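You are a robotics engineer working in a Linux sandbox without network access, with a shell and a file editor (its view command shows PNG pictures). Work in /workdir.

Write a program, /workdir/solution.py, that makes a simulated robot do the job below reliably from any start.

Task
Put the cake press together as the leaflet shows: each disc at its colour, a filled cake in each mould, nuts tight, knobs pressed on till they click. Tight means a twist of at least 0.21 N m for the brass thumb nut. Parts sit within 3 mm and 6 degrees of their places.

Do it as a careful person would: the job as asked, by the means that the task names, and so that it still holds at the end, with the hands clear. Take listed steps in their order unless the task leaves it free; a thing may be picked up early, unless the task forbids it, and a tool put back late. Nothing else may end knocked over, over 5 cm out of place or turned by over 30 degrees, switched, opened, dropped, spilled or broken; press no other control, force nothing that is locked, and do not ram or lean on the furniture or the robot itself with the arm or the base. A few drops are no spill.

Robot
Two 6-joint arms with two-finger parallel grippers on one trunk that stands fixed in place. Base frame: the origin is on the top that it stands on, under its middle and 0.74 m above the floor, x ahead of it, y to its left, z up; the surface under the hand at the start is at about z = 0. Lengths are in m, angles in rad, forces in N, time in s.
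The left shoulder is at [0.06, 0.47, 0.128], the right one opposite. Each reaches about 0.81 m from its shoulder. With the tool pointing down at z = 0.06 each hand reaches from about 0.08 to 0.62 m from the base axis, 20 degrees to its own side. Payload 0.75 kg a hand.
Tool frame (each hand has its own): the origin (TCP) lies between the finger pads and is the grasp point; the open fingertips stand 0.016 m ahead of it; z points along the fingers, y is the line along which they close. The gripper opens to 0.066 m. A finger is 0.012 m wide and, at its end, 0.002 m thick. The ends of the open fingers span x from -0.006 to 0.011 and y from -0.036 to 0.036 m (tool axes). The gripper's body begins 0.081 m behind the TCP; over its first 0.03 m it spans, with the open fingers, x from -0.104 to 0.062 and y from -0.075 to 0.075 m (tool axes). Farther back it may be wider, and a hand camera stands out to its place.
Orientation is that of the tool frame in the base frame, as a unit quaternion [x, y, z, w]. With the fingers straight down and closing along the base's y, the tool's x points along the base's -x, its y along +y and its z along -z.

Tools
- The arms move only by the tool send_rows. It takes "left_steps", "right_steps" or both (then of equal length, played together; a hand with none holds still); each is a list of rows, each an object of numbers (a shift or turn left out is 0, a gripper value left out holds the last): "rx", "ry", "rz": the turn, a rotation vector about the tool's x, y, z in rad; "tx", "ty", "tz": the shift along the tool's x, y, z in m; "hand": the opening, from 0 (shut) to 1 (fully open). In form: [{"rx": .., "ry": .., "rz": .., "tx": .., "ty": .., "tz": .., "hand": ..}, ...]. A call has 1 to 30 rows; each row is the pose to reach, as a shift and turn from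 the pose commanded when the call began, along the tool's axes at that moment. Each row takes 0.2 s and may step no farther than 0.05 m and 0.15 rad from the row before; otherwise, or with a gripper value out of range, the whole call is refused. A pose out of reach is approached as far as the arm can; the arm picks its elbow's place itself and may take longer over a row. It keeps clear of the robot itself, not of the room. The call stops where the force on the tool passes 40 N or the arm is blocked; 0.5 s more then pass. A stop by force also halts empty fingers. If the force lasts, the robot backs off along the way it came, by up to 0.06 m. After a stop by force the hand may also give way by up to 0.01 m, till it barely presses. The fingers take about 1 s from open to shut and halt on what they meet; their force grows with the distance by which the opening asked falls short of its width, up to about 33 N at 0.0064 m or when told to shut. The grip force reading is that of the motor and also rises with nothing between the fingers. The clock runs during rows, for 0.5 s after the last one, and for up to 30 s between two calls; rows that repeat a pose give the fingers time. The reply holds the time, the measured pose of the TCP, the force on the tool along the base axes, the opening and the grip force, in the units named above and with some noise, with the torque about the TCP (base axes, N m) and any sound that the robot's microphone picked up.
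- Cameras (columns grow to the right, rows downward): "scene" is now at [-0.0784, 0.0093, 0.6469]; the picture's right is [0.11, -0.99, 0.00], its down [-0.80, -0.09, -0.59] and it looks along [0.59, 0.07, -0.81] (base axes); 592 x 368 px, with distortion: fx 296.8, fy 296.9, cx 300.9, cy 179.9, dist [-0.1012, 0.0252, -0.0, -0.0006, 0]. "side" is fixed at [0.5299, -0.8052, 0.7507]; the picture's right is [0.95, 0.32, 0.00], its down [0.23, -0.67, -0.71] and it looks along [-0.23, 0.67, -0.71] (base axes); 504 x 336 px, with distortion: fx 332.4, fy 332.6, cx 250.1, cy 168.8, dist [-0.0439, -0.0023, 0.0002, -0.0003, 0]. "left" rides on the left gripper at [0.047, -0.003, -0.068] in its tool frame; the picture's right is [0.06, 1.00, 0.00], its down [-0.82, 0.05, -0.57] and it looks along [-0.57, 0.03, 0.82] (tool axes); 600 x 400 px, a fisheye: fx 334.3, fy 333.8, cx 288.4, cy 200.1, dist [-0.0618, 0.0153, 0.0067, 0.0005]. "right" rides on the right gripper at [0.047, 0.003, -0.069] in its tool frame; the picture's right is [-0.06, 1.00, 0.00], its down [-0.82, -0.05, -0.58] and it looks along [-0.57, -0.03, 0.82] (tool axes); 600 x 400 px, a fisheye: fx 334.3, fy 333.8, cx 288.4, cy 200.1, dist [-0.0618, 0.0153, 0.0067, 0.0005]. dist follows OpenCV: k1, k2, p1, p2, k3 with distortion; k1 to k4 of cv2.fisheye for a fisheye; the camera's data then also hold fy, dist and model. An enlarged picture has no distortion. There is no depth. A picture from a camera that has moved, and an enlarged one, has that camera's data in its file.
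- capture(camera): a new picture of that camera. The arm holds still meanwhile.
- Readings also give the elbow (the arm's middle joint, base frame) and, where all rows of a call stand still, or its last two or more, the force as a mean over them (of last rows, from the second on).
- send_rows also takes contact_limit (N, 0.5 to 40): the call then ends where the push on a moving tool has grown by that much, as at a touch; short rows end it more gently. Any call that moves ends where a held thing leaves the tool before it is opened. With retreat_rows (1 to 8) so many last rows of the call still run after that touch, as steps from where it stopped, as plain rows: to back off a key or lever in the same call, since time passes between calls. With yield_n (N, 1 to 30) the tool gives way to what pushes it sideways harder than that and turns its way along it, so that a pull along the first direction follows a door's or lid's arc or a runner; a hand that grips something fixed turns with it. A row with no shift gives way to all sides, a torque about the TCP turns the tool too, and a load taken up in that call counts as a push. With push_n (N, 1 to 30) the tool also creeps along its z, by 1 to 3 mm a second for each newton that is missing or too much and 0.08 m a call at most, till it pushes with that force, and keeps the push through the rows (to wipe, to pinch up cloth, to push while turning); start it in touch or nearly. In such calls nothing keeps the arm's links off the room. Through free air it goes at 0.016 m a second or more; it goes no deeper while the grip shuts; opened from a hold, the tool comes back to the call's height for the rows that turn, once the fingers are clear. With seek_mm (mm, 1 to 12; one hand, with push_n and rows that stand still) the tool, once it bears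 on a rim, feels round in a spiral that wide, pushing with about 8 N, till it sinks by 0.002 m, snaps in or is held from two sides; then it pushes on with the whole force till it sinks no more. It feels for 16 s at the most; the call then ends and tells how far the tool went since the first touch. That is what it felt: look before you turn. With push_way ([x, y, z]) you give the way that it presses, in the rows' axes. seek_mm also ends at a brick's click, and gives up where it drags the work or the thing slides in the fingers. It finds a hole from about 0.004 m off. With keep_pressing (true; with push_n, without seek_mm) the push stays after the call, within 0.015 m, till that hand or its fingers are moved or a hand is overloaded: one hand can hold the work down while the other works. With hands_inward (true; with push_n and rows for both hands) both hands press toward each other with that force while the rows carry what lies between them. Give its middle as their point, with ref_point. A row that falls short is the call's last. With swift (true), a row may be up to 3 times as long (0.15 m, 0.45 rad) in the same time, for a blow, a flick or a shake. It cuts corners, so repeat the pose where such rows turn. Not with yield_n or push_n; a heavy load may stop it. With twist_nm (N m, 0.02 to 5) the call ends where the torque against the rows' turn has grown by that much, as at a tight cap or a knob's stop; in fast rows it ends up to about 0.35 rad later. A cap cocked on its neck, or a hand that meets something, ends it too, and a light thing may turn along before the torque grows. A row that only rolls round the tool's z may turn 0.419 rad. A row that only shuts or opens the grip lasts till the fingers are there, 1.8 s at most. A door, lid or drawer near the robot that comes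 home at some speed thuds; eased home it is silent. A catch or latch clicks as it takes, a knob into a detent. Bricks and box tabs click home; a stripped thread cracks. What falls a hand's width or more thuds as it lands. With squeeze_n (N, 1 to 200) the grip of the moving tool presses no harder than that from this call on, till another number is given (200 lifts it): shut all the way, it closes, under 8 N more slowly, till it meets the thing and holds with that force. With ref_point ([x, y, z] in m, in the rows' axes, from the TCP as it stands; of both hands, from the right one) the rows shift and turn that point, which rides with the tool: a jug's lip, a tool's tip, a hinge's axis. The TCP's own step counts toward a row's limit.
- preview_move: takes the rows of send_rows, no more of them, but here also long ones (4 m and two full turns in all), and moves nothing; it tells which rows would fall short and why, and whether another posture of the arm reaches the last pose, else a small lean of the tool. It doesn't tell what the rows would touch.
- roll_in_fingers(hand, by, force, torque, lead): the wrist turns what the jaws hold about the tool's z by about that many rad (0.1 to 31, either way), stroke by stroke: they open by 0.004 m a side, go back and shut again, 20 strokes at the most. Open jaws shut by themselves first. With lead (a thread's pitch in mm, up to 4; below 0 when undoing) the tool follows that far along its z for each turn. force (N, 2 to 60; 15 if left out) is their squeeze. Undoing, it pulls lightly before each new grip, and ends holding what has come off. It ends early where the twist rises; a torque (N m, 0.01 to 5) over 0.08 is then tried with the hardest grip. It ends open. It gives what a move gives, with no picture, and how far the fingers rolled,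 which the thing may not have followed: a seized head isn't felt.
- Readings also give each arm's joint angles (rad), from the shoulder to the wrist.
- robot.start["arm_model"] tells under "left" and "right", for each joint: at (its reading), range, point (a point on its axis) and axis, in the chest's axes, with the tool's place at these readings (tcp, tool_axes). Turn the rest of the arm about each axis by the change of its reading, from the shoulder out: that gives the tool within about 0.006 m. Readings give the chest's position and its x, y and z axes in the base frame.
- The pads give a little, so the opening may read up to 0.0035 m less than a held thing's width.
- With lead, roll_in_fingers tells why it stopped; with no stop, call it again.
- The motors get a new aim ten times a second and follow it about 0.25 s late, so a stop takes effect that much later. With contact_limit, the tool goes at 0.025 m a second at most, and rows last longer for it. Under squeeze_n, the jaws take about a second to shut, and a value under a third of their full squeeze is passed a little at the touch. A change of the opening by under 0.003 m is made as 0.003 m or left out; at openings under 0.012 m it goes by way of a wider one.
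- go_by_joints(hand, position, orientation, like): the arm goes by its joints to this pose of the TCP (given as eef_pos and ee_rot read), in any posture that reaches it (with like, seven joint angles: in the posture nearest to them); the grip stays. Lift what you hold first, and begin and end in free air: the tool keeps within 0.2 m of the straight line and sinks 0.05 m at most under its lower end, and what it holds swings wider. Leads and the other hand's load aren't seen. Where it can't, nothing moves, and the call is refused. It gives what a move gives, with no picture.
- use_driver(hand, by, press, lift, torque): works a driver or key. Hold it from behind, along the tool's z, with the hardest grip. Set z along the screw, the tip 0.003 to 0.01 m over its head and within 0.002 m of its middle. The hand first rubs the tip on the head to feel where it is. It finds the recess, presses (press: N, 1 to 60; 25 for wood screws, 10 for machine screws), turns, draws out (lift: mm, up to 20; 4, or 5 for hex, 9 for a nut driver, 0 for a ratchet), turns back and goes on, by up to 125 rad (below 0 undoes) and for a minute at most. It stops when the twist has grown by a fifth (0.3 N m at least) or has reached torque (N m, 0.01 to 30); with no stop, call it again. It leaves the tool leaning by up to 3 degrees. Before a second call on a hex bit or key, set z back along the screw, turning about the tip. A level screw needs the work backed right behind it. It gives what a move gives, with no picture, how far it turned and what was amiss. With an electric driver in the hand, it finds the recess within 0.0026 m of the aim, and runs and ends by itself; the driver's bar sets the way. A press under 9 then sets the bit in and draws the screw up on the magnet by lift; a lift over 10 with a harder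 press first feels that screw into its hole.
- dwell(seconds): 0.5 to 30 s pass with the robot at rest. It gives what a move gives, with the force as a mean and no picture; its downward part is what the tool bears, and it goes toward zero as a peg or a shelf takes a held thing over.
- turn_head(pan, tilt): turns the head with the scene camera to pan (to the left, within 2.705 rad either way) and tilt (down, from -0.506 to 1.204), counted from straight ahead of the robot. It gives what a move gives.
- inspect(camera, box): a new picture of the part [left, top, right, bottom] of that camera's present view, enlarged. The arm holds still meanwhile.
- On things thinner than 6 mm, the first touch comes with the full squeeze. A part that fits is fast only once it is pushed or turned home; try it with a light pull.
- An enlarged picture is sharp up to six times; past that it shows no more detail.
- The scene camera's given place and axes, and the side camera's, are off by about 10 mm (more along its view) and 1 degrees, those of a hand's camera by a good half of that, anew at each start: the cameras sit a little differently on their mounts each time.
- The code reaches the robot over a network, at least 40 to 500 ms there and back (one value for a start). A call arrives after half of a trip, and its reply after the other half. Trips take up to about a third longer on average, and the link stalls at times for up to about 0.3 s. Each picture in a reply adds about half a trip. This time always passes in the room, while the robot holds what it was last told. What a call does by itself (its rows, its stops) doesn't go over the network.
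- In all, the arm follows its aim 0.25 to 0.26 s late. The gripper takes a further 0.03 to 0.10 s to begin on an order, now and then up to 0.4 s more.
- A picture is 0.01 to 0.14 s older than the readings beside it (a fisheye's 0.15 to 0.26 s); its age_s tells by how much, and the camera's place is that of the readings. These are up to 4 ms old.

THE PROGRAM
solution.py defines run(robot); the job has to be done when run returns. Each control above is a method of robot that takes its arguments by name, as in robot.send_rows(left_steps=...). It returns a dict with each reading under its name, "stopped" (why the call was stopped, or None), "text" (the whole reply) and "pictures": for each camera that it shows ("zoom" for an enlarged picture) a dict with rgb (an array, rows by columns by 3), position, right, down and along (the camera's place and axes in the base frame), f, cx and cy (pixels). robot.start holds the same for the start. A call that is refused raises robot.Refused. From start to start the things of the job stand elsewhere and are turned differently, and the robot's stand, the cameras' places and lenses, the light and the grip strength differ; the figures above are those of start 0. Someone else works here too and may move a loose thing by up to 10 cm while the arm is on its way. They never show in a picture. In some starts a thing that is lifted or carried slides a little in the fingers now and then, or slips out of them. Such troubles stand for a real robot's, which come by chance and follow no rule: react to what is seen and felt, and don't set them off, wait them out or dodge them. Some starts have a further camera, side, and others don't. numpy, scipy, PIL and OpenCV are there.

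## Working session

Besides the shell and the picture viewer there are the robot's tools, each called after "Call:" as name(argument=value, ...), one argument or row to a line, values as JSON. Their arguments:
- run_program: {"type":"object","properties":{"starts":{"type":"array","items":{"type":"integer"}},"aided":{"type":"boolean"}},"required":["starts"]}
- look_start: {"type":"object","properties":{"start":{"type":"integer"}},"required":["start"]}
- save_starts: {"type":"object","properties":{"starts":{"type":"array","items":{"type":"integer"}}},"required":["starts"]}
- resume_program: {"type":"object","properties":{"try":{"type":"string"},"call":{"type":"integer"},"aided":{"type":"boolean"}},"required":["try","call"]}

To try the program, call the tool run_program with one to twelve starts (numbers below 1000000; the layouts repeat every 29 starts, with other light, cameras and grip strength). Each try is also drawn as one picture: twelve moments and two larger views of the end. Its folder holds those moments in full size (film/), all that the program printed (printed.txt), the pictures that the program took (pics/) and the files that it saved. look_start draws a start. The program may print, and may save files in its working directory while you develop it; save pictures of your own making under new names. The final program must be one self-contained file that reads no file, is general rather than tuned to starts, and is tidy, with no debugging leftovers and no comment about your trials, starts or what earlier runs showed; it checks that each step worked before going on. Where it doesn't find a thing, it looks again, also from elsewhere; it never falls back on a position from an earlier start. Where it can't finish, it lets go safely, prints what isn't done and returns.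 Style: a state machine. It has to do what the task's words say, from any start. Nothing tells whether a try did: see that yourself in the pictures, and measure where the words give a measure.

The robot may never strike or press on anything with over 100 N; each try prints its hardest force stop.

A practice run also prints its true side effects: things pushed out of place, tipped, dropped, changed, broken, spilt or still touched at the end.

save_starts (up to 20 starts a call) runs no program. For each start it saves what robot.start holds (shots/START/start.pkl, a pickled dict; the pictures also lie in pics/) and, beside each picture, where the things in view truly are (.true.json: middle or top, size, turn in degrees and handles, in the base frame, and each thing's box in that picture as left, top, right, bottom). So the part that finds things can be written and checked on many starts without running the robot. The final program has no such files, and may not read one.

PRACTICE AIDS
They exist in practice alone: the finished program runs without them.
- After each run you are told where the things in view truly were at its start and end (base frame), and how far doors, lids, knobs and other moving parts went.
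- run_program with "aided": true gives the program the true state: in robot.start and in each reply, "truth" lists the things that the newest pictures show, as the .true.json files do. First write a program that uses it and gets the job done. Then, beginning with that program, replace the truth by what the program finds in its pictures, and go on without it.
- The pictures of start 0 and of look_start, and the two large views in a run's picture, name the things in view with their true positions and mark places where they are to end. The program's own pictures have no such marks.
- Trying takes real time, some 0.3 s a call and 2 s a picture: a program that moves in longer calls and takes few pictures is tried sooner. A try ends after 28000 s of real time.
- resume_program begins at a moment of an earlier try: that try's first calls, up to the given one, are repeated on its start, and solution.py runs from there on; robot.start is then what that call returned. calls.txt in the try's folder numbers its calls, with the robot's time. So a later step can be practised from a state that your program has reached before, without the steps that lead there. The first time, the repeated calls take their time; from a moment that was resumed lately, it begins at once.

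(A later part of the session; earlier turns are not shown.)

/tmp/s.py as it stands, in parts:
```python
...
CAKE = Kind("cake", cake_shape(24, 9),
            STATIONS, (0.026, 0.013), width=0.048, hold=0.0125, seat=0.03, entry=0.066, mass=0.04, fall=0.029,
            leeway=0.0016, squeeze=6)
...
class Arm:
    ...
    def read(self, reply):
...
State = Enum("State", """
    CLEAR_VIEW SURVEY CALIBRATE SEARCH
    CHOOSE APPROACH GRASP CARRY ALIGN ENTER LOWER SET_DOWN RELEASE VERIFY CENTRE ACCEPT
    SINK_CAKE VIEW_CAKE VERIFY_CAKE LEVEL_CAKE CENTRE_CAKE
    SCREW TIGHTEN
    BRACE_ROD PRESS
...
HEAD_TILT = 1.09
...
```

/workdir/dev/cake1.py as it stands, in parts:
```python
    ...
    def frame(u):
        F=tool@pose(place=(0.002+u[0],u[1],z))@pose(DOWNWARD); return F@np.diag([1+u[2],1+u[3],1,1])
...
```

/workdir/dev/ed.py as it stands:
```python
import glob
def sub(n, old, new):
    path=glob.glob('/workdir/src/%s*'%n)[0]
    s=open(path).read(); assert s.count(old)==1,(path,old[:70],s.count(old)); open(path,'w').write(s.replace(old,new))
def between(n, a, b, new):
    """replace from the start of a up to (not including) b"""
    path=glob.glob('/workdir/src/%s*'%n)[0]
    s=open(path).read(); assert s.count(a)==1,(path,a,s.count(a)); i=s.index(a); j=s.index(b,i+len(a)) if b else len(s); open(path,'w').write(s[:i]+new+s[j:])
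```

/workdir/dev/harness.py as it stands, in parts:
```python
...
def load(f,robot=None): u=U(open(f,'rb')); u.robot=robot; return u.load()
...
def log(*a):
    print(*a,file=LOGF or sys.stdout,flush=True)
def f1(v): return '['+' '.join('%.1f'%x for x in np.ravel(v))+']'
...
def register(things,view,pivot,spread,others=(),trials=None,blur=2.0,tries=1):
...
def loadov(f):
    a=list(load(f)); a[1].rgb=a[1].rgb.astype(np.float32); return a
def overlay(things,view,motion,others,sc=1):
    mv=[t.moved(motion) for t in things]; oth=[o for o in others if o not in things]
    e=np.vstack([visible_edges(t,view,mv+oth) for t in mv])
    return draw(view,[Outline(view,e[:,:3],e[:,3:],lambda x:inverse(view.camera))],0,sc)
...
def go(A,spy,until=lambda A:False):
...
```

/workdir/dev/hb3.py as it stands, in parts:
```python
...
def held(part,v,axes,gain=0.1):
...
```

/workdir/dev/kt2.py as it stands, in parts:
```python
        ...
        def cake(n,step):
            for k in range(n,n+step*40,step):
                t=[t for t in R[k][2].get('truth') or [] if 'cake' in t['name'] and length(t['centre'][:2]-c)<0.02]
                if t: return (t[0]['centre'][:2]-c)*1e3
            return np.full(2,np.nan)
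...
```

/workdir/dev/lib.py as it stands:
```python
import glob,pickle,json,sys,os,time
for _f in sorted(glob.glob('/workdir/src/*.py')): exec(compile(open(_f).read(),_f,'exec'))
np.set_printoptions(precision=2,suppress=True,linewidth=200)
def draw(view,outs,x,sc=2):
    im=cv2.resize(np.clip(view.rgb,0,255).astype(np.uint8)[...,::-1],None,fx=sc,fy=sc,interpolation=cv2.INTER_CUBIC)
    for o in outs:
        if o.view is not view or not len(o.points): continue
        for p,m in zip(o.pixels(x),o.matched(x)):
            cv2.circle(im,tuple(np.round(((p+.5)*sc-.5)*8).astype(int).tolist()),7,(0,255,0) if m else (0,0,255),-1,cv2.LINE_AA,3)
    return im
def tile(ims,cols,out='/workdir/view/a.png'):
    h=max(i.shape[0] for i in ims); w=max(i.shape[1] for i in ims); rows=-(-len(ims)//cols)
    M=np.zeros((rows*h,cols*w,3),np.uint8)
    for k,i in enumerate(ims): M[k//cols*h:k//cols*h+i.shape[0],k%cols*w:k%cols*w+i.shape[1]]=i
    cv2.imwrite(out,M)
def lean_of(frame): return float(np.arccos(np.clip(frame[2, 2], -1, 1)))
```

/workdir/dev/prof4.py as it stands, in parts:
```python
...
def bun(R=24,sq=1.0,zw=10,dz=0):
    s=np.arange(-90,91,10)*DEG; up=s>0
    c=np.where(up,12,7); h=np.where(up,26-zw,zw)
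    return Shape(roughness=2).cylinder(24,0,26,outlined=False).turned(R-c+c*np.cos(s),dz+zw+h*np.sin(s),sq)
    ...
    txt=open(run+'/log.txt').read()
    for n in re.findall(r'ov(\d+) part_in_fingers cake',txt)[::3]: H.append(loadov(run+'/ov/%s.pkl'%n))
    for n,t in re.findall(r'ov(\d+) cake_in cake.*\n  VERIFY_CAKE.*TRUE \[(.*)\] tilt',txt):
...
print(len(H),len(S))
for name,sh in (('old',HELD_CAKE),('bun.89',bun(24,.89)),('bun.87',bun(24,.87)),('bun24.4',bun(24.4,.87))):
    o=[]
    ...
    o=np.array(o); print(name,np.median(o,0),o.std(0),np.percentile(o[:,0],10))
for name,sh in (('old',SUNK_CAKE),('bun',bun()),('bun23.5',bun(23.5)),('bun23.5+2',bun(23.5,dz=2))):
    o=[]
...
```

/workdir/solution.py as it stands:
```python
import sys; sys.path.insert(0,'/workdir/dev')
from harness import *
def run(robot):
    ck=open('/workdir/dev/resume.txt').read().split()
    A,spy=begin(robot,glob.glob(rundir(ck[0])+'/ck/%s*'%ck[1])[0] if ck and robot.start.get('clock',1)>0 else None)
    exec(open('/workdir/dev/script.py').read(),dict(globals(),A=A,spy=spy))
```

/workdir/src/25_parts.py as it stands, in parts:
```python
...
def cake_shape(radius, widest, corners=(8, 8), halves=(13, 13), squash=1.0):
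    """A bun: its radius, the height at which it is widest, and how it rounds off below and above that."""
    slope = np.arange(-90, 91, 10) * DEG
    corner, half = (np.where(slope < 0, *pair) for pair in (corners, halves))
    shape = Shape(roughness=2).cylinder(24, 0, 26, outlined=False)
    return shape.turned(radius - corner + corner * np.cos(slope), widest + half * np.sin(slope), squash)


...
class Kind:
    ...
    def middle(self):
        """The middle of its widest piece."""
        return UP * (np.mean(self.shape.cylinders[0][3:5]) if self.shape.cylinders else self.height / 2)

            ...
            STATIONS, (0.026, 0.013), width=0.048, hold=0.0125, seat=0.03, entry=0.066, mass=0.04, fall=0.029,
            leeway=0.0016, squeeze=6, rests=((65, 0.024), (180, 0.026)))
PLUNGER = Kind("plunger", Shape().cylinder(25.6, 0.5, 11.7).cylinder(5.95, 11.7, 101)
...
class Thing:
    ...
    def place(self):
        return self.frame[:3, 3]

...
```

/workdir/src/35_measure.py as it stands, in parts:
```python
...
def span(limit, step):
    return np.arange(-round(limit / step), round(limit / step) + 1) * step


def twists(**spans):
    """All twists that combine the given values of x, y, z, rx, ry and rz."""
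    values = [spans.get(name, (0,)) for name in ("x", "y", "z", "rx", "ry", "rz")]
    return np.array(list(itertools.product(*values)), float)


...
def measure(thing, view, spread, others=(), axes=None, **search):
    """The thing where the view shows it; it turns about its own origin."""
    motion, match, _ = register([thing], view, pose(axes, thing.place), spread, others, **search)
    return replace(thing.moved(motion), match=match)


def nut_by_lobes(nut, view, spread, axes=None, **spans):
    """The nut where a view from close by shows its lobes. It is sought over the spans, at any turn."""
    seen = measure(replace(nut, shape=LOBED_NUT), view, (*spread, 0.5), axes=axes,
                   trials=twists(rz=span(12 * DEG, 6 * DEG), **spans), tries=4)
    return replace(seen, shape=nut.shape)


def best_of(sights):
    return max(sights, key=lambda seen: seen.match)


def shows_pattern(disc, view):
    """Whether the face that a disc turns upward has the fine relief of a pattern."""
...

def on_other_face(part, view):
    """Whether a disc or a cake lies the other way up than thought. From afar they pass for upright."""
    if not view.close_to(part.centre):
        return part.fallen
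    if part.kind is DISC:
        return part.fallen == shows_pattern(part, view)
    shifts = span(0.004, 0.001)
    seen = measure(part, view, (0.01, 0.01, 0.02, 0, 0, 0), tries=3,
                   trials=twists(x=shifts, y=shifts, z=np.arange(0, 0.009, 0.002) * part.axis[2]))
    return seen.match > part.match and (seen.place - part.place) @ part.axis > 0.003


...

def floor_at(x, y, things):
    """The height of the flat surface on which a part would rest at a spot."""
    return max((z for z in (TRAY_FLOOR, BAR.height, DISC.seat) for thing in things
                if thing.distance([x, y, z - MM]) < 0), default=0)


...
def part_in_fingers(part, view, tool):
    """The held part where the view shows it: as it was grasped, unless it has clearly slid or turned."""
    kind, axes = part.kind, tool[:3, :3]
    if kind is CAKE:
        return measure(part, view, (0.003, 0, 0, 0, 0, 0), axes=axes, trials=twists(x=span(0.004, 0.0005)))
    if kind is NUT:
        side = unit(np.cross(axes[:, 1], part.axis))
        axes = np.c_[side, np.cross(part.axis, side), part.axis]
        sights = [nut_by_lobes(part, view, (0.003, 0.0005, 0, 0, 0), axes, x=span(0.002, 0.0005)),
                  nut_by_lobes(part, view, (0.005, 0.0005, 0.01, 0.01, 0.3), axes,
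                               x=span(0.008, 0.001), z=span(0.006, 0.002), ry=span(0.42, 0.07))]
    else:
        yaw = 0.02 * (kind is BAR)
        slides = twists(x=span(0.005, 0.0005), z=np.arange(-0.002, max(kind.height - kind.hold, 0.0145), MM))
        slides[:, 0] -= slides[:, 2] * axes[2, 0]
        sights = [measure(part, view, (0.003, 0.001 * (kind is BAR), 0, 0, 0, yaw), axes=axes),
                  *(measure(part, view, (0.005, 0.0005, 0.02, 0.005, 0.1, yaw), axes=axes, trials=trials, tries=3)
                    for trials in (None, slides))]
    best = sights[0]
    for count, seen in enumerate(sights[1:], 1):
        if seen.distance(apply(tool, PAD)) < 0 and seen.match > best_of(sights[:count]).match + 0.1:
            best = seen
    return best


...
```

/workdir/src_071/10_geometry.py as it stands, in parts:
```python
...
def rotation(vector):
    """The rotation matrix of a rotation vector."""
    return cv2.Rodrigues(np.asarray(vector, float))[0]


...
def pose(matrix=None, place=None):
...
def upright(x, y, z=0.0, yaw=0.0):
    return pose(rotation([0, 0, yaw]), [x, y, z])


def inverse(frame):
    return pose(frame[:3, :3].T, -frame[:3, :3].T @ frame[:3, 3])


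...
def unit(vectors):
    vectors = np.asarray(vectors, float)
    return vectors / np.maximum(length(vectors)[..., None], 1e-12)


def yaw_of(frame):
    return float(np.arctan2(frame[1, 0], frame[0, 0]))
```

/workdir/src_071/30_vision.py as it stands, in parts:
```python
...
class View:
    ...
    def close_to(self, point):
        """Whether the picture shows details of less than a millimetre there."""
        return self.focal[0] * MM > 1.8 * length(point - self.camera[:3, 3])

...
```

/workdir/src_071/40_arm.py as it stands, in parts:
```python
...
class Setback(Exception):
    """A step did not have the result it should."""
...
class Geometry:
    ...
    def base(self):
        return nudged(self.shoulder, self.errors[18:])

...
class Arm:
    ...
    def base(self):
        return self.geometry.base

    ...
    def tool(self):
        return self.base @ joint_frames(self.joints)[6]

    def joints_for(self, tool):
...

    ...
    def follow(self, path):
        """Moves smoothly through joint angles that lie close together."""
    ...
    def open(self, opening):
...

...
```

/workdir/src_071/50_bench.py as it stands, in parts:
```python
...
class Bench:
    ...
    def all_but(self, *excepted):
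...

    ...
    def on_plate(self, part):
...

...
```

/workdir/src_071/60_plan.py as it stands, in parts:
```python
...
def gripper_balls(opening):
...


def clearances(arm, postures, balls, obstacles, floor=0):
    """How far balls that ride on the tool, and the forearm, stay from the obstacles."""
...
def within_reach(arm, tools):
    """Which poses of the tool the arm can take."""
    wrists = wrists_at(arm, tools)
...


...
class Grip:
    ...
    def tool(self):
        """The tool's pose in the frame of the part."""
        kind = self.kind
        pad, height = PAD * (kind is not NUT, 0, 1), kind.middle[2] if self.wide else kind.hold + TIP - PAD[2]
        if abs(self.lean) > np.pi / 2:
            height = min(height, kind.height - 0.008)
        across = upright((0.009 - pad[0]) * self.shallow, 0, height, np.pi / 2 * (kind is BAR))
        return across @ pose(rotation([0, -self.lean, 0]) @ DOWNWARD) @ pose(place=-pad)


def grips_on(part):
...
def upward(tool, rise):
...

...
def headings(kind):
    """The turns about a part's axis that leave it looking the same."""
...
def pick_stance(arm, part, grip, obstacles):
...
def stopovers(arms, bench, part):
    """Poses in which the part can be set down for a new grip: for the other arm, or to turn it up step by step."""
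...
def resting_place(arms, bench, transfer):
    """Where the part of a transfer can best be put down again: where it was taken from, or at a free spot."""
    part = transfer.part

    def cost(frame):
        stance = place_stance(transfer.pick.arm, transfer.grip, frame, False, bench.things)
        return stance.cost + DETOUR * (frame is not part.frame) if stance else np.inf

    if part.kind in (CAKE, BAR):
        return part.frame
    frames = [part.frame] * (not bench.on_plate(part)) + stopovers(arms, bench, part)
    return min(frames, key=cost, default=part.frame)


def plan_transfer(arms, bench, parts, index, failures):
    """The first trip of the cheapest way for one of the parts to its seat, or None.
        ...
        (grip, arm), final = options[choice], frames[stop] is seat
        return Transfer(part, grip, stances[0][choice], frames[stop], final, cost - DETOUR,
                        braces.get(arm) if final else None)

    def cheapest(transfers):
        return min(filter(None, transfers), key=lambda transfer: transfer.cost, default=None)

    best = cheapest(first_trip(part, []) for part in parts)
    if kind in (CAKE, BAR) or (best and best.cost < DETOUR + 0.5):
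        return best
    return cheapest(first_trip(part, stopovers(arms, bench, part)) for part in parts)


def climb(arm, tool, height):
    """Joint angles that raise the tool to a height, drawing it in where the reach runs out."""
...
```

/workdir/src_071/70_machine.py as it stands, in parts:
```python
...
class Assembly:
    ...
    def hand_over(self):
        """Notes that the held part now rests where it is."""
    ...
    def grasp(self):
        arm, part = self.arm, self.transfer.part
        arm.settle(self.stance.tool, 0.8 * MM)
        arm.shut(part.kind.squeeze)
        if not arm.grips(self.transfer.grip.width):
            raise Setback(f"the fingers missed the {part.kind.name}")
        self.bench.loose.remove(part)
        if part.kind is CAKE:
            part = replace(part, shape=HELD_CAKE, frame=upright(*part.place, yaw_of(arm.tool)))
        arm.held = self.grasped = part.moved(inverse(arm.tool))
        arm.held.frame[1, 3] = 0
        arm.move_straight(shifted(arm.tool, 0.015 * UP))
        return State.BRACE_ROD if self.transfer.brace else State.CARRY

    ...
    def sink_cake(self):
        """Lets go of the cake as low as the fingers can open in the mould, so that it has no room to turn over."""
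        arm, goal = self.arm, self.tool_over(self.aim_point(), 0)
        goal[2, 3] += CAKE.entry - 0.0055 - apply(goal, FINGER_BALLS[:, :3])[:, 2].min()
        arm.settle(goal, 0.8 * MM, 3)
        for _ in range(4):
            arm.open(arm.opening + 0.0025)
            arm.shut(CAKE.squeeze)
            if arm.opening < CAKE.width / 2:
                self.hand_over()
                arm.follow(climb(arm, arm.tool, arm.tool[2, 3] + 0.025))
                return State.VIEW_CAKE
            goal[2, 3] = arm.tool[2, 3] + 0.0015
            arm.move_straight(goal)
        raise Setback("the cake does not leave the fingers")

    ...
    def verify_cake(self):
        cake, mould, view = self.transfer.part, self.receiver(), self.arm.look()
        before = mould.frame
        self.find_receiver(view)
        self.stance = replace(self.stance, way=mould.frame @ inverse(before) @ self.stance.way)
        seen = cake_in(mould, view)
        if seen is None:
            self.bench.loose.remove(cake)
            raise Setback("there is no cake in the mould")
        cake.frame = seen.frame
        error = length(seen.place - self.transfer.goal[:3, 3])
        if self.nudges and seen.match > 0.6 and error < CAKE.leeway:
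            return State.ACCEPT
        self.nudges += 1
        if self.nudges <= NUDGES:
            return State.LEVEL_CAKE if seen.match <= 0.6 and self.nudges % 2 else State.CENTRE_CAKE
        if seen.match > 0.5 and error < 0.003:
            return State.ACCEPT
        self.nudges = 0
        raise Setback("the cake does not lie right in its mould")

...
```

```bash
cd /workdir/dev; python - <<'E'
from ed import *
between('35','def on_other_face(','def floor_at','''def shows_dome(cake, view):
    """Whether a cake is widest low down, as it is when it lies on its flat base."""
    guess, shifts = replace(cake, frame=upright(*(cake.centre - CAKE.middle))), span(0.004, 0.001)
    seen = measure(guess, view, (0.01, 0.01, 0.02, 0, 0, 0), tries=3,
                   trials=twists(x=shifts, y=shifts, z=np.arange(0, 0.009, 0.002)))
    return seen.place[2] < guess.place[2] + 0.0028


def face_up(part, view):
    """Whether a disc or a cake that lies flat has its top upward. From afar they pass for upright."""
    if not view.close_to(part.centre):
        return True
    if part.kind is DISC:
        return shows_pattern(part, view)
    steep = unit(view.camera[:3, 3] - part.centre)[2] > 0.82
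    return shows_dome(part, view) if steep else not part.fallen


def sharpened(part, view):
    """The measured part with what only a view from close by tells: a nut's lobes, or which face is up."""
    if part.kind is NUT and view.close_to(part.centre):
        return best_of([part, nut_by_lobes(part, view, (0.0005, 0.0005, 0.0005, 0, 0), part.frame[:3, :3])])
    if part.kind in (DISC, CAKE) and not part.on_side and part.fallen == face_up(part, view):
        return replace(part, frame=part.frame @ pose(rotation([np.pi, 0, 0]), part.kind.height * UP))
    return part


''')
sub('35','''        side = unit(np.cross(axes[:, 1], part.axis))
        axes = np.c_[side, np.cross(part.axis, side), part.axis]
''','''        axes = axes_of(part.axis, axes[:, 1])
''')
sub('10','def yaw_of(frame):','''def axes_of(z, y):
    """The rotation matrix with that z axis, and with its y axis as near as can be to the given one."""
    x = unit(np.cross(y, z))
    return np.c_[x, np.cross(z, x), z]


def yaw_of(frame):''')
sub('70','frame=upright(*part.place, yaw_of(arm.tool)))','frame=pose(axes_of(part.axis, arm.tool[:3, 1]), part.place))')
sub('60','''        pad, height = PAD * (kind is not NUT, 0, 1), kind.middle[2] if self.wide else kind.hold + TIP - PAD[2]
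        if abs(self.lean) > np.pi / 2:
            height = min(height, kind.height - 0.008)
''','''        pad = np.array([{NUT: 0.0, CAKE: 0.0026}.get(kind, PAD[0]), 0, PAD[2]])
        height = kind.middle[2] if self.wide else kind.hold + TIP - PAD[2]
        if abs(self.lean) > np.pi / 2:
            height = min(height, kind.height - (height if kind is CAKE else 0.008))
''')
sub('60','''    if part.kind in (CAKE, BAR):
        return part.frame
    frames = [part.frame] * (not bench.on_plate(part)) + stopovers(arms, bench, part)
''','''    if part.kind is BAR:
        return part.frame
    frames = [part.frame] * (part.kind is not CAKE and not bench.on_plate(part)) + stopovers(arms, bench, part)
''')
sub('60','''    if kind in (CAKE, BAR) or (best and best.cost < DETOUR + 0.5):''','''    if kind is BAR or (best and (kind is CAKE or best.cost < DETOUR + 0.5)):''')
sub('70','''            if arm.opening < CAKE.width / 2:
                self.hand_over()
                arm.follow(climb(arm, arm.tool, arm.tool[2, 3] + 0.025))
                return State.VIEW_CAKE
''','''            if arm.opening < CAKE.height / 3:
                self.hand_over()
                arm.follow(climb(arm, arm.tool, arm.tool[2, 3] + 0.025))
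                return State.VIEW_CAKE
            if arm.opening < CAKE.height:
                arm.follow(climb(arm, arm.tool, arm.tool[2, 3] + 0.05))
                raise Setback("the cake has turned onto its edge")
''')
sub('70','if seen.match > 0.5 and error < 0.003:','if seen.match > 0.6 and error < 0.003:')
E
grep -h "cake_in" ../runs/070*/log.txt; grep -h "cake_in" ../runs/06[56]*/log.txt | awk '{print $4}' | sort | head -8; grep -n "SINK_CAKE" -A3 ../runs/070_start170/log.txt
```

```text
    ov11 cake_in cake m=0.39 [-0.4 -5.2 -0.0 0.0 -0.0 0.0]
    ov13 cake_in cake m=0.38 [0.2 -5.0 -0.0 0.0 0.0 0.0]
    ov15 cake_in cake m=0.47 [0.2 -3.8 -0.0 0.0 0.0 -0.0]
    ov17 cake_in cake m=0.45 [0.4 -3.4 0.0 0.0 0.0 -0.0]
    ov19 cake_in cake m=0.50 [0.0 -2.3 0.0 0.0 0.0 0.0]
    ov21 cake_in cake m=0.50 [2.9 -3.0 0.0 0.0 0.0 -0.0]
    ov23 cake_in cake m=0.46 [1.9 -2.4 0.0 0.0 0.0 0.0]
    ov25 cake_in cake m=0.47 [-0.7 -1.6 -0.0 0.0 -0.0 0.0]
    ov27 cake_in cake m=0.45 [2.8 -2.3 0.0 0.0 0.0 -0.0]
    ov29 cake_in cake m=0.50 [3.3 -1.9 -0.0 0.0 0.0 0.0]
    ov31 cake_in cake m=0.50 [2.1 -2.4 0.0 0.0 0.0 -0.0]
    ov33 cake_in cake m=0.51 [2.2 -2.3 0.0 0.0 0.0 -0.0]
m=0.62
m=0.65
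m=0.65
m=0.67
m=0.68
m=0.68
m=0.69
m=0.69
15:  SINK_CAKE #489 t=856 cpu=0.0 
16-  VIEW_CAKE #493 t=864 cpu=0.7 
17-    ov10 find_receiver mould m=0.78 [0.8 -0.7 0.0 0.0 -0.0 0.0]
18-    ov11 cake_in cake m=0.39 [-0.4 -5.2 -0.0 0.0 -0.0 0.0]
```

```bash
cd /workdir/dev; tail -3 ../runs/071_start170/calls.txt; cat > script.py <<'E'
spy.n=546
for a in A.arms: a.read(spy.r.turn_head(pan=0.0,tilt=HEAD_TILT)); a.command=None; a.held=None
spy.n+=2
A.arm=None; A.state=State.SURVEY; A.setbacks.clear(); A.failures.clear()
go(A,spy,lambda A:(CAKE,2) in A.bench.seated)
print([t for t in spy.r.dwell(seconds=.5)['truth'] if 'cake' in t['name']])
E
cat resume.txt; cat ../solution.py | head -3; python build.py /tmp/s.py
```

```text
544 941.6 s inspect
545 941.7 s inspect
546 941.8 s inspect
070_start170 0489_SINK
import sys; sys.path.insert(0,'/workdir/dev')
from harness import *
def run(robot):
2496 lines
```

Call:
resume_program(
  try="071_start170",
  call=546,
  aided=true,
)

```text
start 170: the program ran to its end; ended at 1165 s after 81 calls; force stops 0; side effects: none; picture: runs/072_start170/film.png
truly, at the start (base frame, m): red pattern disc middle [0.375, 0.375, 0.007], turned -65.0 degrees; tall ring mould middle [0.285, 0.484, 0.025], turned 4.0 degrees; filled cake middle [0.283, -0.291, 0.017], turned -92.0 degrees; plunger middle [0.06, 0.096, 0.057], turned 83.0 degrees; yellow pattern disc middle [0.549, 0.3, 0.007], turned 170.0 degrees; tall ring mould middle [0.376, 0.468, 0.025], turned 160.0 degrees; filled cake middle [0.358, -0.294, 0.017], turned -22.0 degrees; plunger middle [0.389, -0.119, 0.057], turned -163.0 degrees; green pattern disc middle [0.246, 0.313, 0.007], turned 93.0 degrees; tall ring mould middle [0.55, 0.451,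 0.025], turned 136.0 degrees; filled cake middle [0.433, -0.297, 0.017], turned 48.0 degrees; plunger middle [0.398, -0.007, 0.057], turned 116.0 degrees; guide bar middle [0.21, 0.059, 0.006], turned -89.0 degrees; black knob middle [0.082, 0.289, 0.014], turned 88.0 degrees; black knob middle [0.006, 0.286, 0.014], turned -85.0 degrees; black knob middle [0.217, 0.42, 0.014], turned -161.0 degrees
truly, at the end (base frame, m): tall ring mould middle [0.3, -0.017, 0.041], turned -56.0 degrees; filled cake middle [0.299, 0.148, 0.043], turned 113.0 degrees; plunger middle [0.06, 0.096, 0.057], turned 83.0 degrees; tall ring mould middle [0.3, 0.066, 0.041], turned 101.0 degrees; filled cake middle [0.299, 0.066, 0.043], turned 29.0 degrees; plunger middle [0.389, -0.119, 0.057], turned -163.0 degrees; green pattern disc middle [0.3, -0.017, 0.023], turned 43.0 degrees; tall ring mould middle [0.3, 0.148, 0.041], turned 88.0 degrees; filled cake middle [0.221, -0.203, 0.013], turned -140.0 degrees; plunger middle [0.398, -0.007, 0.057], turned 116.0 degrees; guide bar middle [0.21, 0.059, 0.006], turned -89.0 degrees; black knob middle [0.082, 0.289, 0.014], turned 88.0 degrees; black knob middle [0.006, 0.286, 0.014], turned -85.0 degrees; black knob middle [0.217, 0.42, 0.014], turned -161.0 degrees; brass thumb nut middle [0.107, -0.068, 0.009], turned -116.0 degrees; brass thumb nut middle [0.123, -0.153, 0.009], turned 163.0 degrees
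Setback in CHOOSE: no cake can be taken
Setback in CHOOSE: no cake can be taken
Setback in CHOOSE: no cake can be taken
Setback in CHOOSE: no cake can be taken
Not done: cake 3, plunger 1, plunger 2, plunger 3, bar 1, nut 1, nut 2, knob 1, knob 2, knob 3
[{'name': 'filled cake', 'centre': [0.299, 0.148, 0.043], 'size': [0.048, 0.048, 0.026], 'yaw': 113.0, 'tilt': 0, 'foot_top_z': [0.03, 0.056]}, {'name': 'filled cake', 'centre': [0.299, 0.066, 0.043], 'size': [0.048, 0.048, 0.026], 'yaw': 29.0, 'tilt': 0, 'foot_top_z': [0.03, 0.056]}, {'name': 'filled cake', 'centre': [0.221, -0.203, 0.013], 'size': [0.048, 0.048, 0.026], 'yaw': -140.0, 'tilt': 180, 'foot_top_z': [0.0, 0.026]}]
```

```bash
cd /workdir/dev; head -30 ../runs/072_start170/log.txt; cat > t.py <<'E'
from harness import *
import sys
A=load(sorted(glob.glob('/workdir/runs/072_start170/ck/*CHOOSE*'))[-1])[0]; b=A.bench
c=[p for p in b.loose if p.kind is CAKE]; print([(p.centre,p.tilt/DEG,p.match) for p in c]); p=c[0]
for arm in A.arms:
    print(arm.hand,[(round(g.lean/DEG),round(s.cost,1)) for g in grips_on(p) for s in [pick_stance(arm,p,g,b.all_but(p))] if s])
for fr in stopovers(A.arms,b,p):
    q=replace(p,frame=fr)
    if q.on_side:
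      for arm in A.arms[1:]:
        print(f1(q.centre*1e3),round(yaw_of(fr)/DEG),arm.hand,[(round(g.lean/DEG),round(s.cost,1)) for g in grips_on(p) for s in [pick_stance(arm,q,g,b.all_but(p))] if s and abs(g.lean)>1.5])
E
python t.py
```

```text
  SURVEY #548 t=0 cpu=4.4 
  CALIBRATE #557 t=0 cpu=0.0 
  SEARCH #557 t=0 cpu=0.0 
CHOOSE #557 t=0 cpu=0.9 cake 2 right final from [223.0 -204.7 0.0] lean 0 cost 0.0
    ov1 find_part cake m=0.79 [-2.4 5.8 0.2 0.0 -0.0 0.0]
    ov2 shows_dome cake m=0.89 [-0.4 -2.7 5.1 0.0 0.0 -0.0]
  APPROACH #557 t=959 cpu=0.2 
!! Setback in CHOOSE: no cake can be taken
CHOOSE #562 t=959 cpu=30.6 
  RECOVER #562 t=991 cpu=0.0 
  SURVEY #564 t=998 cpu=5.1 
  CALIBRATE #575 t=998 cpu=0.0 
  SEARCH #575 t=998 cpu=0.0 
CHOOSE #575 t=998 cpu=1.0 cake 2 right final from [223.0 -204.7 0.0] lean 0 cost 0.0
    ov3 find_part cake m=0.77 [-2.2 5.1 0.2 0.0 -0.0 -0.0]
    ov4 shows_dome cake m=0.91 [-0.5 -2.4 4.9 0.0 0.0 0.0]
  APPROACH #575 t=1013 cpu=0.2 
!! Setback in CHOOSE: no cake can be taken
CHOOSE #579 t=1013 cpu=31.1 
  RECOVER #579 t=1044 cpu=0.0 
  SURVEY #581 t=1052 cpu=4.9 
  CALIBRATE #592 t=1052 cpu=0.0 
  SEARCH #592 t=1052 cpu=0.0 
CHOOSE #592 t=1052 cpu=1.1 cake 2 right final from [223.0 -204.7 0.0] lean 0 cost 0.0
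    ov5 find_part cake m=0.83 [-2.1 5.4 0.2 0.0 -0.0 0.0]
    ov6 shows_dome cake m=0.90 [-0.4 -2.7 5.1 0.0 0.0 -0.0]
  APPROACH #592 t=1066 cpu=0.2 
!! Setback in CHOOSE: no cake can be taken
CHOOSE #596 t=1066 cpu=30.6 
  RECOVER #596 t=1098 cpu=0.0 
[(array([ 0.22, -0.2 ,  0.01]), np.float64(0.0), np.float64(0.9240506329113924))]
left [(-30, np.float64(8.7)), (40, np.float64(4.3))]
right [(-30, np.float64(2.9)), (-20, np.float64(1.6)), (-10, np.float64(0.7)), (0, np.float64(0.0)), (10, np.float64(0.6)), (20, np.float64(1.6)), (30, np.float64(3.4)), (40, np.float64(5.0))]
```

```bash
cd /workdir/dev; cat > t.py <<'E'
from harness import *
A=load(glob.glob('/workdir/runs/072_start170/ck/0562_CHOOSE*')[0])[0]; b=A.bench
c=[p for p in b.loose if p.kind is CAKE]; print([(p.centre,p.tilt/DEG,p.match) for p in c]); p=c[0]
for arm in A.arms:
    print(arm.hand,[(round(g.lean/DEG),round(float(s.cost),1)) for g in grips_on(p) for s in [pick_stance(arm,p,g,b.all_but(p))] if s])
for fr in stopovers(A.arms,b,p):
    q=replace(p,frame=fr)
    if q.on_side:
      for arm in A.arms[1:]:
        print(f1(q.centre*1e3),round(yaw_of(fr)/DEG),arm.hand,[(round(g.lean/DEG),round(float(s.cost),1)) for g in grips_on(p) for s in [pick_stance(arm,q,g,b.all_but(p))] if s and abs(g.lean)>1.5])
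E
python t.py | cut -c1-260
```

```text
[(array([ 0.22, -0.2 ,  0.01]), np.float64(180.0), np.float64(0.9240506329113924))]
left [(-150, 6.8), (-140, 4.3), (-130, 6.4), (-120, 9.4), (140, 5.0), (150, 7.2)]
right [(-170, 0.6), (-160, 1.5), (-150, 3.4), (-140, 5.0), (-130, 6.9), (-120, 9.1), (140, 4.4), (150, 2.9), (160, 1.6), (170, 0.7), (180, 0.0)]
[330.0 520.0 29.5] 0 right []
[330.0 520.0 29.5] 60 right []
[330.0 520.0 29.5] 120 right []
[330.0 520.0 29.5] 180 right []
[330.0 520.0 29.5] -120 right []
[330.0 520.0 29.5] -60 right []
[360.0 370.0 29.5] 0 right []
[360.0 370.0 29.5] 60 right []
[360.0 370.0 29.5] 120 right []
[360.0 370.0 29.5] 180 right []
[360.0 370.0 29.5] -120 right []
[360.0 370.0 29.5] -60 right []
[290.0 -520.0 29.5] 0 right [(-110, 5.6), (-100, 3.9), (-90, 2.6), (90, 2.8), (100, 4.3), (110, 6.1), (120, 8.1), (130, 10.4)]
[290.0 -520.0 29.5] 60 right [(-100, 7.6), (-90, 4.7), (90, 2.4), (100, 4.5), (110, 6.9)]
[290.0 -520.0 29.5] 120 right [(-110, 6.5), (-100, 4.3), (-90, 2.8), (90, 2.7), (100, 4.4), (110, 6.3), (120, 8.8), (130, 16.3)]
[290.0 -520.0 29.5] 180 right [(-110, 5.5), (-100, 3.8), (-90, 2.4), (90, 2.8), (100, 4.3), (110, 6.0), (120, 8.0), (130, 10.3)]
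[290.0 -520.0 29.5] -120 right [(-110, 5.1), (-100, 3.5), (-90, 2.1), (90, 2.8), (100, 4.2), (110, 5.9), (120, 7.9), (130, 10.2)]
[290.0 -520.0 29.5] -60 right [(-110, 5.3), (-100, 3.6), (-90, 2.3), (90, 2.8), (100, 4.2), (110, 5.9), (120, 7.9), (130, 10.2)]
[380.0 -500.0 29.5] 0 right [(-110, 5.6), (-100, 3.9), (-90, 2.6), (90, 2.8), (100, 4.3), (110, 6.0), (120, 8.1), (130, 10.4)]
[380.0 -500.0 29.5] 60 right [(-110, 6.1), (-100, 4.3), (-90, 2.8), (90, 2.4), (100, 4.3), (110, 6.4), (120, 8.6), (130, 11.0)]
[380.0 -500.0 29.5] 120 right [(-110, 6.0), (-100, 4.2), (-90, 2.8), (90, 2.7), (100, 4.4), (110, 6.3), (120, 8.5), (130, 10.9)]
[380.0 -500.0 29.5] 180 right [(-110, 5.6), (-100, 3.9), (-90, 2.5), (90, 2.8), (100, 4.3), (110, 6.0), (120, 8.0), (130, 10.3)]
[380.0 -500.0 29.5] -120 right [(-110, 5.2), (-100, 3.5), (-90, 2.2), (90, 2.8), (100, 4.2), (110, 5.9), (120, 7.9), (130, 10.4)]
[380.0 -500.0 29.5] -60 right [(-110, 5.3), (-100, 3.6), (-90, 2.2), (90, 2.8), (100, 4.2), (110, 5.9), (120, 7.9), (130, 10.2)]
```

```bash
cd /workdir/dev; python - <<'E'
from ed import *
sub('25','rests=((65, 0.024), (180, 0.026))','rests=((70, 0.022), (180, 0.026))')
E
cat > t.py <<'E'
from harness import *
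A=load(glob.glob('/workdir/runs/072_start170/ck/0562_CHOOSE*')[0])[0]; b=A.bench
c=[p for p in b.loose if p.kind is CAKE]
T=plan_transfer(A.arms,b,c,2,Counter()); print(T.grip.lean/DEG,T.pick.arm.hand,T.cost,T.goal)
E
time python t.py | cut -c1-260
```

```text
-119.99999999999999 left 27.5081499586544 [[-1.   -0.    0.    0.33]
 [ 0.   -0.34  0.94  0.51]
 [ 0.    0.94  0.34  0.02]
 [ 0.    0.    0.    1.  ]]
real	0m29.632s
user	0m29.498s
sys	0m0.071s
```

Call:
resume_program(
  try="071_start170",
  call=546,
  aided=true,
)

```text
start 170: the program ran to its end; ended at 1248 s after 137 calls; force stops 0; side effects: none; picture: runs/073_start170/film.png
truly, at the start (base frame, m): red pattern disc middle [0.375, 0.375, 0.007], turned -65.0 degrees; tall ring mould middle [0.285, 0.484, 0.025], turned 4.0 degrees; filled cake middle [0.283, -0.291, 0.017], turned -92.0 degrees; plunger middle [0.06, 0.096, 0.057], turned 83.0 degrees; yellow pattern disc middle [0.549, 0.3, 0.007], turned 170.0 degrees; tall ring mould middle [0.376, 0.468, 0.025], turned 160.0 degrees; filled cake middle [0.358, -0.294, 0.017], turned -22.0 degrees; plunger middle [0.389, -0.119, 0.057], turned -163.0 degrees; green pattern disc middle [0.246, 0.313, 0.007], turned 93.0 degrees; tall ring mould middle [0.55, 0.451, 0.025], turned 136.0 degrees; filled cake middle [0.433, -0.297, 0.017], turned 48.0 degrees; plunger middle [0.398, -0.007, 0.057], turned 116.0 degrees; guide bar middle [0.21, 0.059, 0.006], turned -89.0 degrees; black knob middle [0.082, 0.289, 0.014], turned 88.0 degrees; black knob middle [0.006, 0.286, 0.014], turned -85.0 degrees; black knob middle [0.217, 0.42, 0.014], turned -161.0 degrees
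truly, at the end (base frame, m): tall ring mould middle [0.3, -0.017, 0.041], turned -56.0 degrees; filled cake middle [0.299, 0.148, 0.043], turned 113.0 degrees; plunger middle [0.06, 0.096, 0.057], turned 83.0 degrees; tall ring mould middle [0.3, 0.066, 0.041], turned 101.0 degrees; filled cake middle [0.299, 0.066, 0.043], turned 29.0 degrees; plunger middle [0.389, -0.119, 0.057], turned -163.0 degrees; green pattern disc middle [0.3, -0.017, 0.023], turned 43.0 degrees; tall ring mould middle [0.3, 0.148, 0.041], turned 88.0 degrees; filled cake middle [0.33, 0.52, 0.013], turned 93.0 degrees; plunger middle [0.398, -0.007, 0.057], turned 116.0 degrees; guide bar middle [0.21, 0.059, 0.006], turned -89.0 degrees; black knob middle [0.082, 0.289, 0.014], turned 88.0 degrees; black knob middle [0.006, 0.286, 0.014], turned -85.0 degrees; black knob middle [0.217, 0.42, 0.014], turned -161.0 degrees; brass thumb nut middle [0.107, -0.068, 0.009], turned -116.0 degrees; brass thumb nut middle [0.123, -0.153, 0.009], turned 163.0 degrees
Setback in CARRY: the cake cannot be set down as it is held
Setback in CARRY: the cake cannot be set down as it is held
Setback in CARRY: the cake cannot be set down as it is held
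Setback in CARRY: the cake cannot be set down as it is held
Setback in CARRY: the cake cannot be set down as it is held
Setback in CARRY: the cake cannot be set down as it is held
Setback in CARRY: the cake cannot be set down as it is held
Not done: cake 3, plunger 1, plunger 2, plunger 3, bar 1, nut 1, nut 2, knob 1, knob 2, knob 3
[{'name': 'filled cake', 'centre': [0.299, 0.148, 0.043], 'size': [0.048, 0.048, 0.026], 'yaw': 113.0, 'tilt': 0, 'foot_top_z': [0.03, 0.056]}, {'name': 'filled cake', 'centre': [0.299, 0.066, 0.043], 'size': [0.048, 0.048, 0.026], 'yaw': 29.0, 'tilt': 0, 'foot_top_z': [0.03, 0.056]}, {'name': 'filled cake', 'centre': [0.33, 0.52, 0.013], 'size': [0.048, 0.048, 0.026], 'yaw': 93.0, 'tilt': 180, 'foot_top_z': [0.0, 0.026]}]
```

```bash
cd /workdir/dev; head -34 ../runs/073_start170/log.txt | cut -c1-170; cat > t.py <<'E'
from harness import *
for f in sorted(glob.glob('/workdir/runs/073_start170/ck/*RECOVER*'))[:2]:
  A=load(f)[0]; b=A.bench; arm=A.arm; T=A.transfer
  print(f[-20:],arm.held.frame,inverse(T.grip.tool),T.goal,sep='\n')
  tool=inverse(arm.held.frame); ways=np.array([upward(T.goal@h@tool,HOVER) for h in headings(CAKE)])
  ok=within_reach(arm,ways).all(1)&(ways[:,0,2,2]<0); print(ok.astype(int))
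  P=arm.joints_for(ways[ok]); print(clearances(arm,P[:,0],gripper_balls(.06),b.things)*1e3)
E
python t.py
```

```text
  SURVEY #548 t=0 cpu=4.8 
  CALIBRATE #557 t=0 cpu=0.0 
  SEARCH #557 t=0 cpu=0.0 
CHOOSE #557 t=0 cpu=0.9 cake 2 right final from [223.0 -204.8 0.0] lean 0 cost 0.0
    ov1 find_part cake m=0.78 [-2.5 5.6 0.2 0.0 -0.0 -0.0]
    ov2 shows_dome cake m=0.90 [-0.4 -2.7 5.2 0.0 0.0 0.0]
  APPROACH #557 t=959 cpu=0.2 
CHOOSE #562 t=959 cpu=29.8 cake 2 left to [330.0 507.8] from [220.5 -199.2 26.2] lean 60 cost 27.5
    ov3 find_part cake m=0.85 [0.4 -5.8 0.1 0.0 0.0 0.0]
    ov4 find_part cake m=0.89 [0.3 -0.3 0.2 -0.0 0.0 0.0]
  APPROACH #562 t=1015 cpu=0.4 
  GRASP #573 t=1025 cpu=0.0 w=41.0 part-goal [-109.6 -713.1 18.3]
    ov5 part_in_fingers cake m=0.47 [2.9 -0.0 0.0 0.0 -0.0 -0.0]
!! Setback in CARRY: the cake cannot be set down as it is held
  CARRY #577 t=1025 cpu=0.1 w=41.0 part-goal [-110.3 -711.8 15.8]
  RECOVER #578 t=1026 cpu=0.5 w=41.0 part-goal [-110.3 -724.5 12.6]
    ov6 part_in_fingers cake m=0.49 [2.8 -0.0 0.0 0.0 -0.0 -0.0]
    ov7 part_in_fingers cake m=0.49 [1.2 -0.0 0.0 0.0 -0.0 -0.0]
    ov8 part_in_fingers cake m=0.50 [1.8 -0.0 0.0 0.0 -0.0 -0.0]
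  CARRY #579 t=1053 cpu=2.5 w=41.0 part-goal [-0.1 -0.3 24.9]
    ov9 part_in_fingers cake m=0.40 [2.0 -0.0 0.0 0.0 -0.0 -0.0]
  ALIGN #589 t=1055 cpu=0.1 w=41.0 part-goal [-1.5 -0.8 3.5]
  LOWER #591 t=1056 cpu=0.0 
  RELEASE #592 t=1060 cpu=0.0 
    ov10 find_placed cake m=0.78 [-2.7 0.7 0.0 0.0 0.0 0.0]
  VERIFY #594 t=1060 cpu=0.1 part-goal [-2.8 0.4 0.0] tilt 180.0 TRUE [-2.0 1.0 -26.0] tilt 180
CHOOSE #595 t=1060 cpu=26.9 cake 2 left to [330.0 507.8] from [327.2 520.4 26.0] lean 60 cost 29.1
    ov11 find_part cake m=0.81 [-0.6 -0.2 0.0 0.0 -0.0 0.0]
    ov12 find_part cake m=0.76 [-0.3 -0.3 -0.3 0.0 -0.0 -0.0]
  APPROACH #595 t=1093 cpu=0.2 
  GRASP #601 t=1100 cpu=0.0 w=41.3 part-goal [-4.0 11.7 19.3]
    ov13 part_in_fingers cake m=0.41 [2.9 -0.0 0.0 0.0 -0.0 -0.0]
!! Setback in CARRY: the cake cannot be set down as it is held
  CARRY #604 t=1100 cpu=0.1 w=41.3 part-goal [-2.6 11.4 16.9]
/ck/0578_RECOVER.pkl
[[ 0.5  -0.    0.87 -0.  ]
 [-0.    1.    0.   -0.  ]
 [-0.87 -0.    0.5   0.01]
 [ 0.    0.    0.    1.  ]]
[[ 0.5   0.    0.87 -0.01]
 [ 0.    1.    0.    0.  ]
 [-0.87  0.    0.5   0.01]
 [ 0.    0.    0.    1.  ]]
[[-1.   -0.    0.    0.33]
 [ 0.   -0.34  0.94  0.51]
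 [ 0.    0.94  0.34  0.02]
 [ 0.    0.    0.    1.  ]]
[0 0 1 1 1 1 1 1 1 1 1 1 1 1 1 1 1 0 0 0 0 0 0 0 0 0 0 0 0 0 0 0 0 0 0 0]
[-49.96 -36.1  -26.78 -19.97 -13.89  -8.72  -4.63  -1.73  -4.72  -8.94 -14.21 -20.4  -27.3  -36.23 -50.12]
/ck/0605_RECOVER.pkl
[[ 0.49  0.    0.87 -0.  ]
 [-0.    1.   -0.   -0.  ]
 [-0.87  0.    0.49  0.01]
 [ 0.    0.    0.    1.  ]]
[[ 0.5   0.    0.87 -0.01]
 [ 0.    1.    0.    0.  ]
 [-0.87  0.    0.5   0.01]
 [ 0.    0.    0.    1.  ]]
[[-1.   -0.    0.    0.33]
 [ 0.   -0.34  0.94  0.51]
 [ 0.    0.94  0.34  0.02]
 [ 0.    0.    0.    1.  ]]
[0 0 1 1 1 1 1 1 1 1 1 1 1 1 1 1 1 0 0 0 0 0 0 0 0 0 0 0 0 0 0 0 0 0 0 0]
[-48.87 -34.79 -25.4  -18.37 -12.1   -6.77  -2.55   0.43  -2.55  -6.77 -12.09 -18.37 -25.4  -34.79 -48.87]
```

```bash
cd /workdir/dev; cat > prof7.py <<'E'
from harness import *
import re
def get(pat,step):
    H=[]
    for run in sorted(glob.glob('/workdir/runs/'+pat)):
        for n in re.findall(r'ov(\d+) part_in_fingers cake',open(run+'/log.txt').read())[::step]: H.append(loadov(run+'/ov/%s.pkl'%n))
    return H
H,G=get('066_*',3),get('073_*',3)
def ev(sh,H):
    o=[]
    for things,v,pivot,spread,others,trials,blur,tries in H:
        m,match,_=lib.register([replace(things[0],shape=sh)],v,pivot,spread,others,trials,blur,tries); o.append((match,(inverse(pivot)@m@pivot)[0,3]*1e3))
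    o=np.array(o); return 'm %.2f p10 %.2f x %.2f +- %.2f'%(np.median(o[:,0]),np.percentile(o[:,0],10),np.median(o[:,1]),o[:,1].std())
print(ev(HELD_CAKE,H),'|',ev(HELD_CAKE,G))
for R in (24,24.5):
 for zw in (8,9,10):
  for c in ((7,12),(6,10)):
    sh=cake_shape(R,zw,c,(zw,26-zw),squash=21/R); print(R,zw,c,ev(sh,H),'|',ev(sh,G))
things,v,pivot,spread,others,trials,blur,tries=G[1]
sh=cake_shape(24,10,(7,12),(10,16),.87)
tile([overlay([replace(x[0][0],shape=s)],x[1],np.eye(4),[],2)[50:550,300:900] for x in (G[1],H[4]) for s in (HELD_CAKE,sh)],2)
E
python prof7.py
```

```text
m 0.77 p10 0.63 x 0.03 +- 0.73 | m 0.43 p10 0.40 x 2.67 +- 0.37
24 8 (7, 12) m 0.75 p10 0.65 x 0.43 +- 0.74 | m 0.77 p10 0.70 x 0.02 +- 0.61
24 8 (6, 10) m 0.70 p10 0.60 x 0.58 +- 0.77 | m 0.74 p10 0.71 x -0.29 +- 0.60
24 9 (7, 12) m 0.77 p10 0.67 x 0.62 +- 0.76 | m 0.78 p10 0.74 x 0.00 +- 0.62
24 9 (6, 10) m 0.71 p10 0.57 x 0.74 +- 0.79 | m 0.72 p10 0.68 x -0.34 +- 0.59
24 10 (7, 12) m 0.73 p10 0.66 x 0.81 +- 0.79 | m 0.82 p10 0.74 x -0.02 +- 0.62
24 10 (6, 10) m 0.70 p10 0.57 x 0.89 +- 0.80 | m 0.73 p10 0.70 x -0.37 +- 0.58
24.5 8 (7, 12) m 0.74 p10 0.62 x 0.18 +- 0.79 | m 0.78 p10 0.71 x -0.05 +- 0.62
24.5 8 (6, 10) m 0.64 p10 0.52 x 0.34 +- 0.86 | m 0.71 p10 0.65 x -0.34 +- 0.58
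24.5 9 (7, 12) m 0.70 p10 0.61 x 0.32 +- 0.80 | m 0.77 p10 0.73 x -0.09 +- 0.61
24.5 9 (6, 10) m 0.65 p10 0.50 x 0.49 +- 0.87 | m 0.68 p10 0.60 x -0.46 +- 0.55
24.5 10 (7, 12) m 0.70 p10 0.58 x 0.50 +- 0.82 | m 0.82 p10 0.70 x -0.11 +- 0.61
24.5 10 (6, 10) m 0.63 p10 0.50 x 0.62 +- 0.99 | m 0.69 p10 0.58 x -0.46 +- 0.57
```

View /workdir/view/a.png

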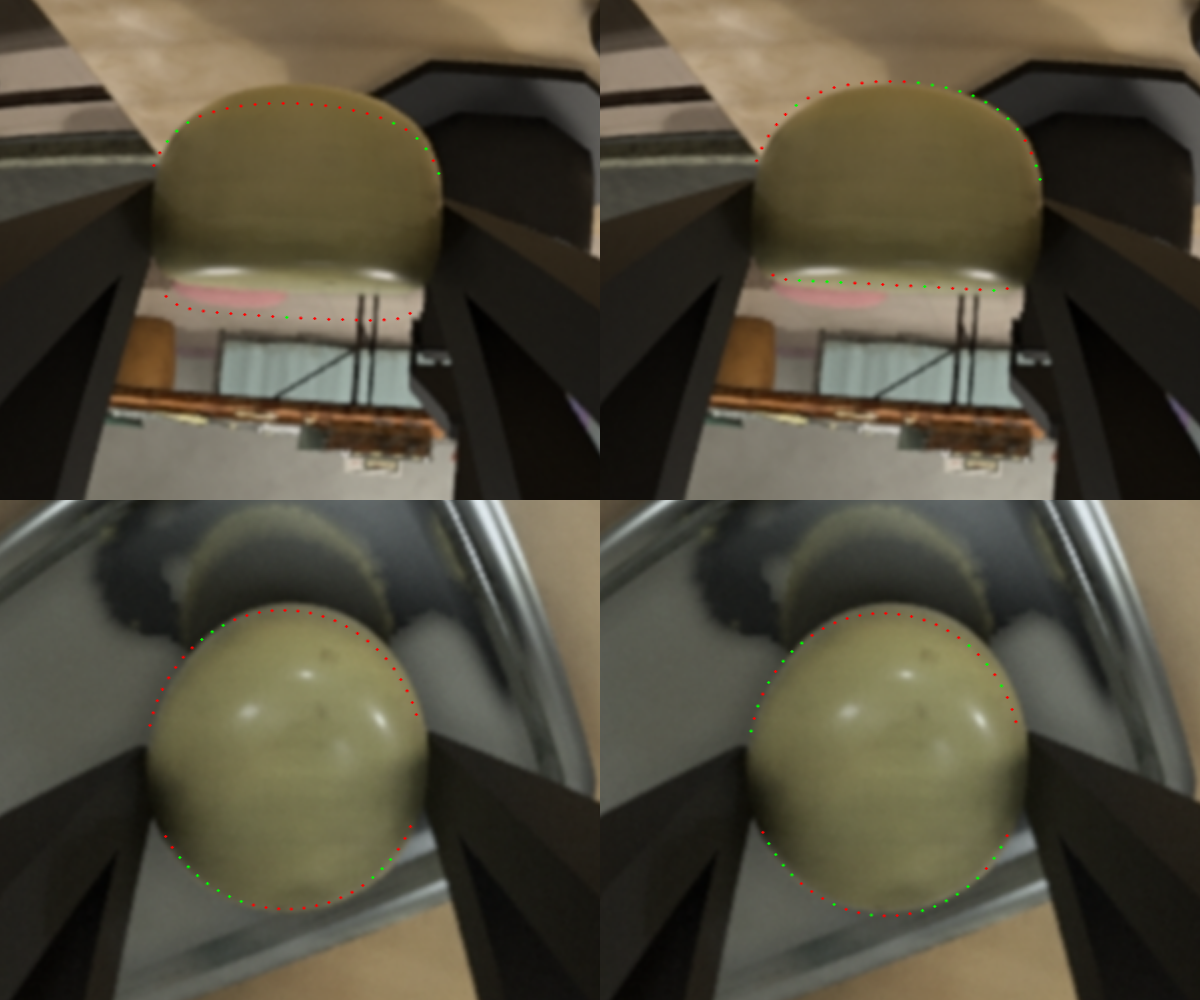

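```bash
cd /workdir/dev; python - <<'E'
s=open('prof4.py').read()
s=s.replace("for name,sh in (('old',HELD_CAKE),('bun.89',bun(24,.89)),('bun.87',bun(24,.87)),('bun24.4',bun(24.4,.87))):","for name,sh in ():")
s=s.replace("(('old',SUNK_CAKE),('bun',bun()),('bun23.5',bun(23.5)),('bun23.5+2',bun(23.5,dz=2)))","[('old',SUNK_CAKE)]+[((R,z),bun(R,zw=z)) for R in (23.6,24) for z in (11,12,13,14)]")
open('prof4.py','w').write(s)
E
python prof4.py
```

```text
61 70
old [ 0.8  -0.4   0.06 -0.3   3.94] [0.06 0.63 0.86 0.59 1.76] 0.7024324324324325
(23.6, 11) [ 0.8  -0.17  0.32 -0.75  4.55] [0.06 0.73 1.22 0.64 1.71] 0.7140140845070423
(23.6, 12) [ 0.8  -0.3   0.03 -0.51  3.88] [0.06 0.66 1.   0.66 1.69] 0.6996969696969697
(23.6, 13) [ 0.81 -0.44  0.07 -0.23  3.25] [0.06 0.56 0.81 0.58 1.67] 0.7290726817042607
(23.6, 14) [ 0.84 -0.63  0.1   0.08  2.7 ] [0.05 0.51 0.67 0.56 1.69] 0.7640417457305503
(24, 11) [ 0.86 -0.42  0.15 -0.31  2.31] [0.04 0.5  0.87 0.59 1.77] 0.7829661016949152
(24, 12) [ 0.87 -0.54  0.2  -0.05  1.84] [0.03 0.46 0.71 0.57 1.81] 0.8299137674695213
(24, 13) [ 0.88 -0.69  0.14  0.2   1.22] [0.03 0.45 0.59 0.56 1.76] 0.8386904761904762
(24, 14) [ 0.87 -0.83  0.08  0.45  0.49] [0.04 0.44 0.53 0.54 1.78] 0.8181818181818182
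```

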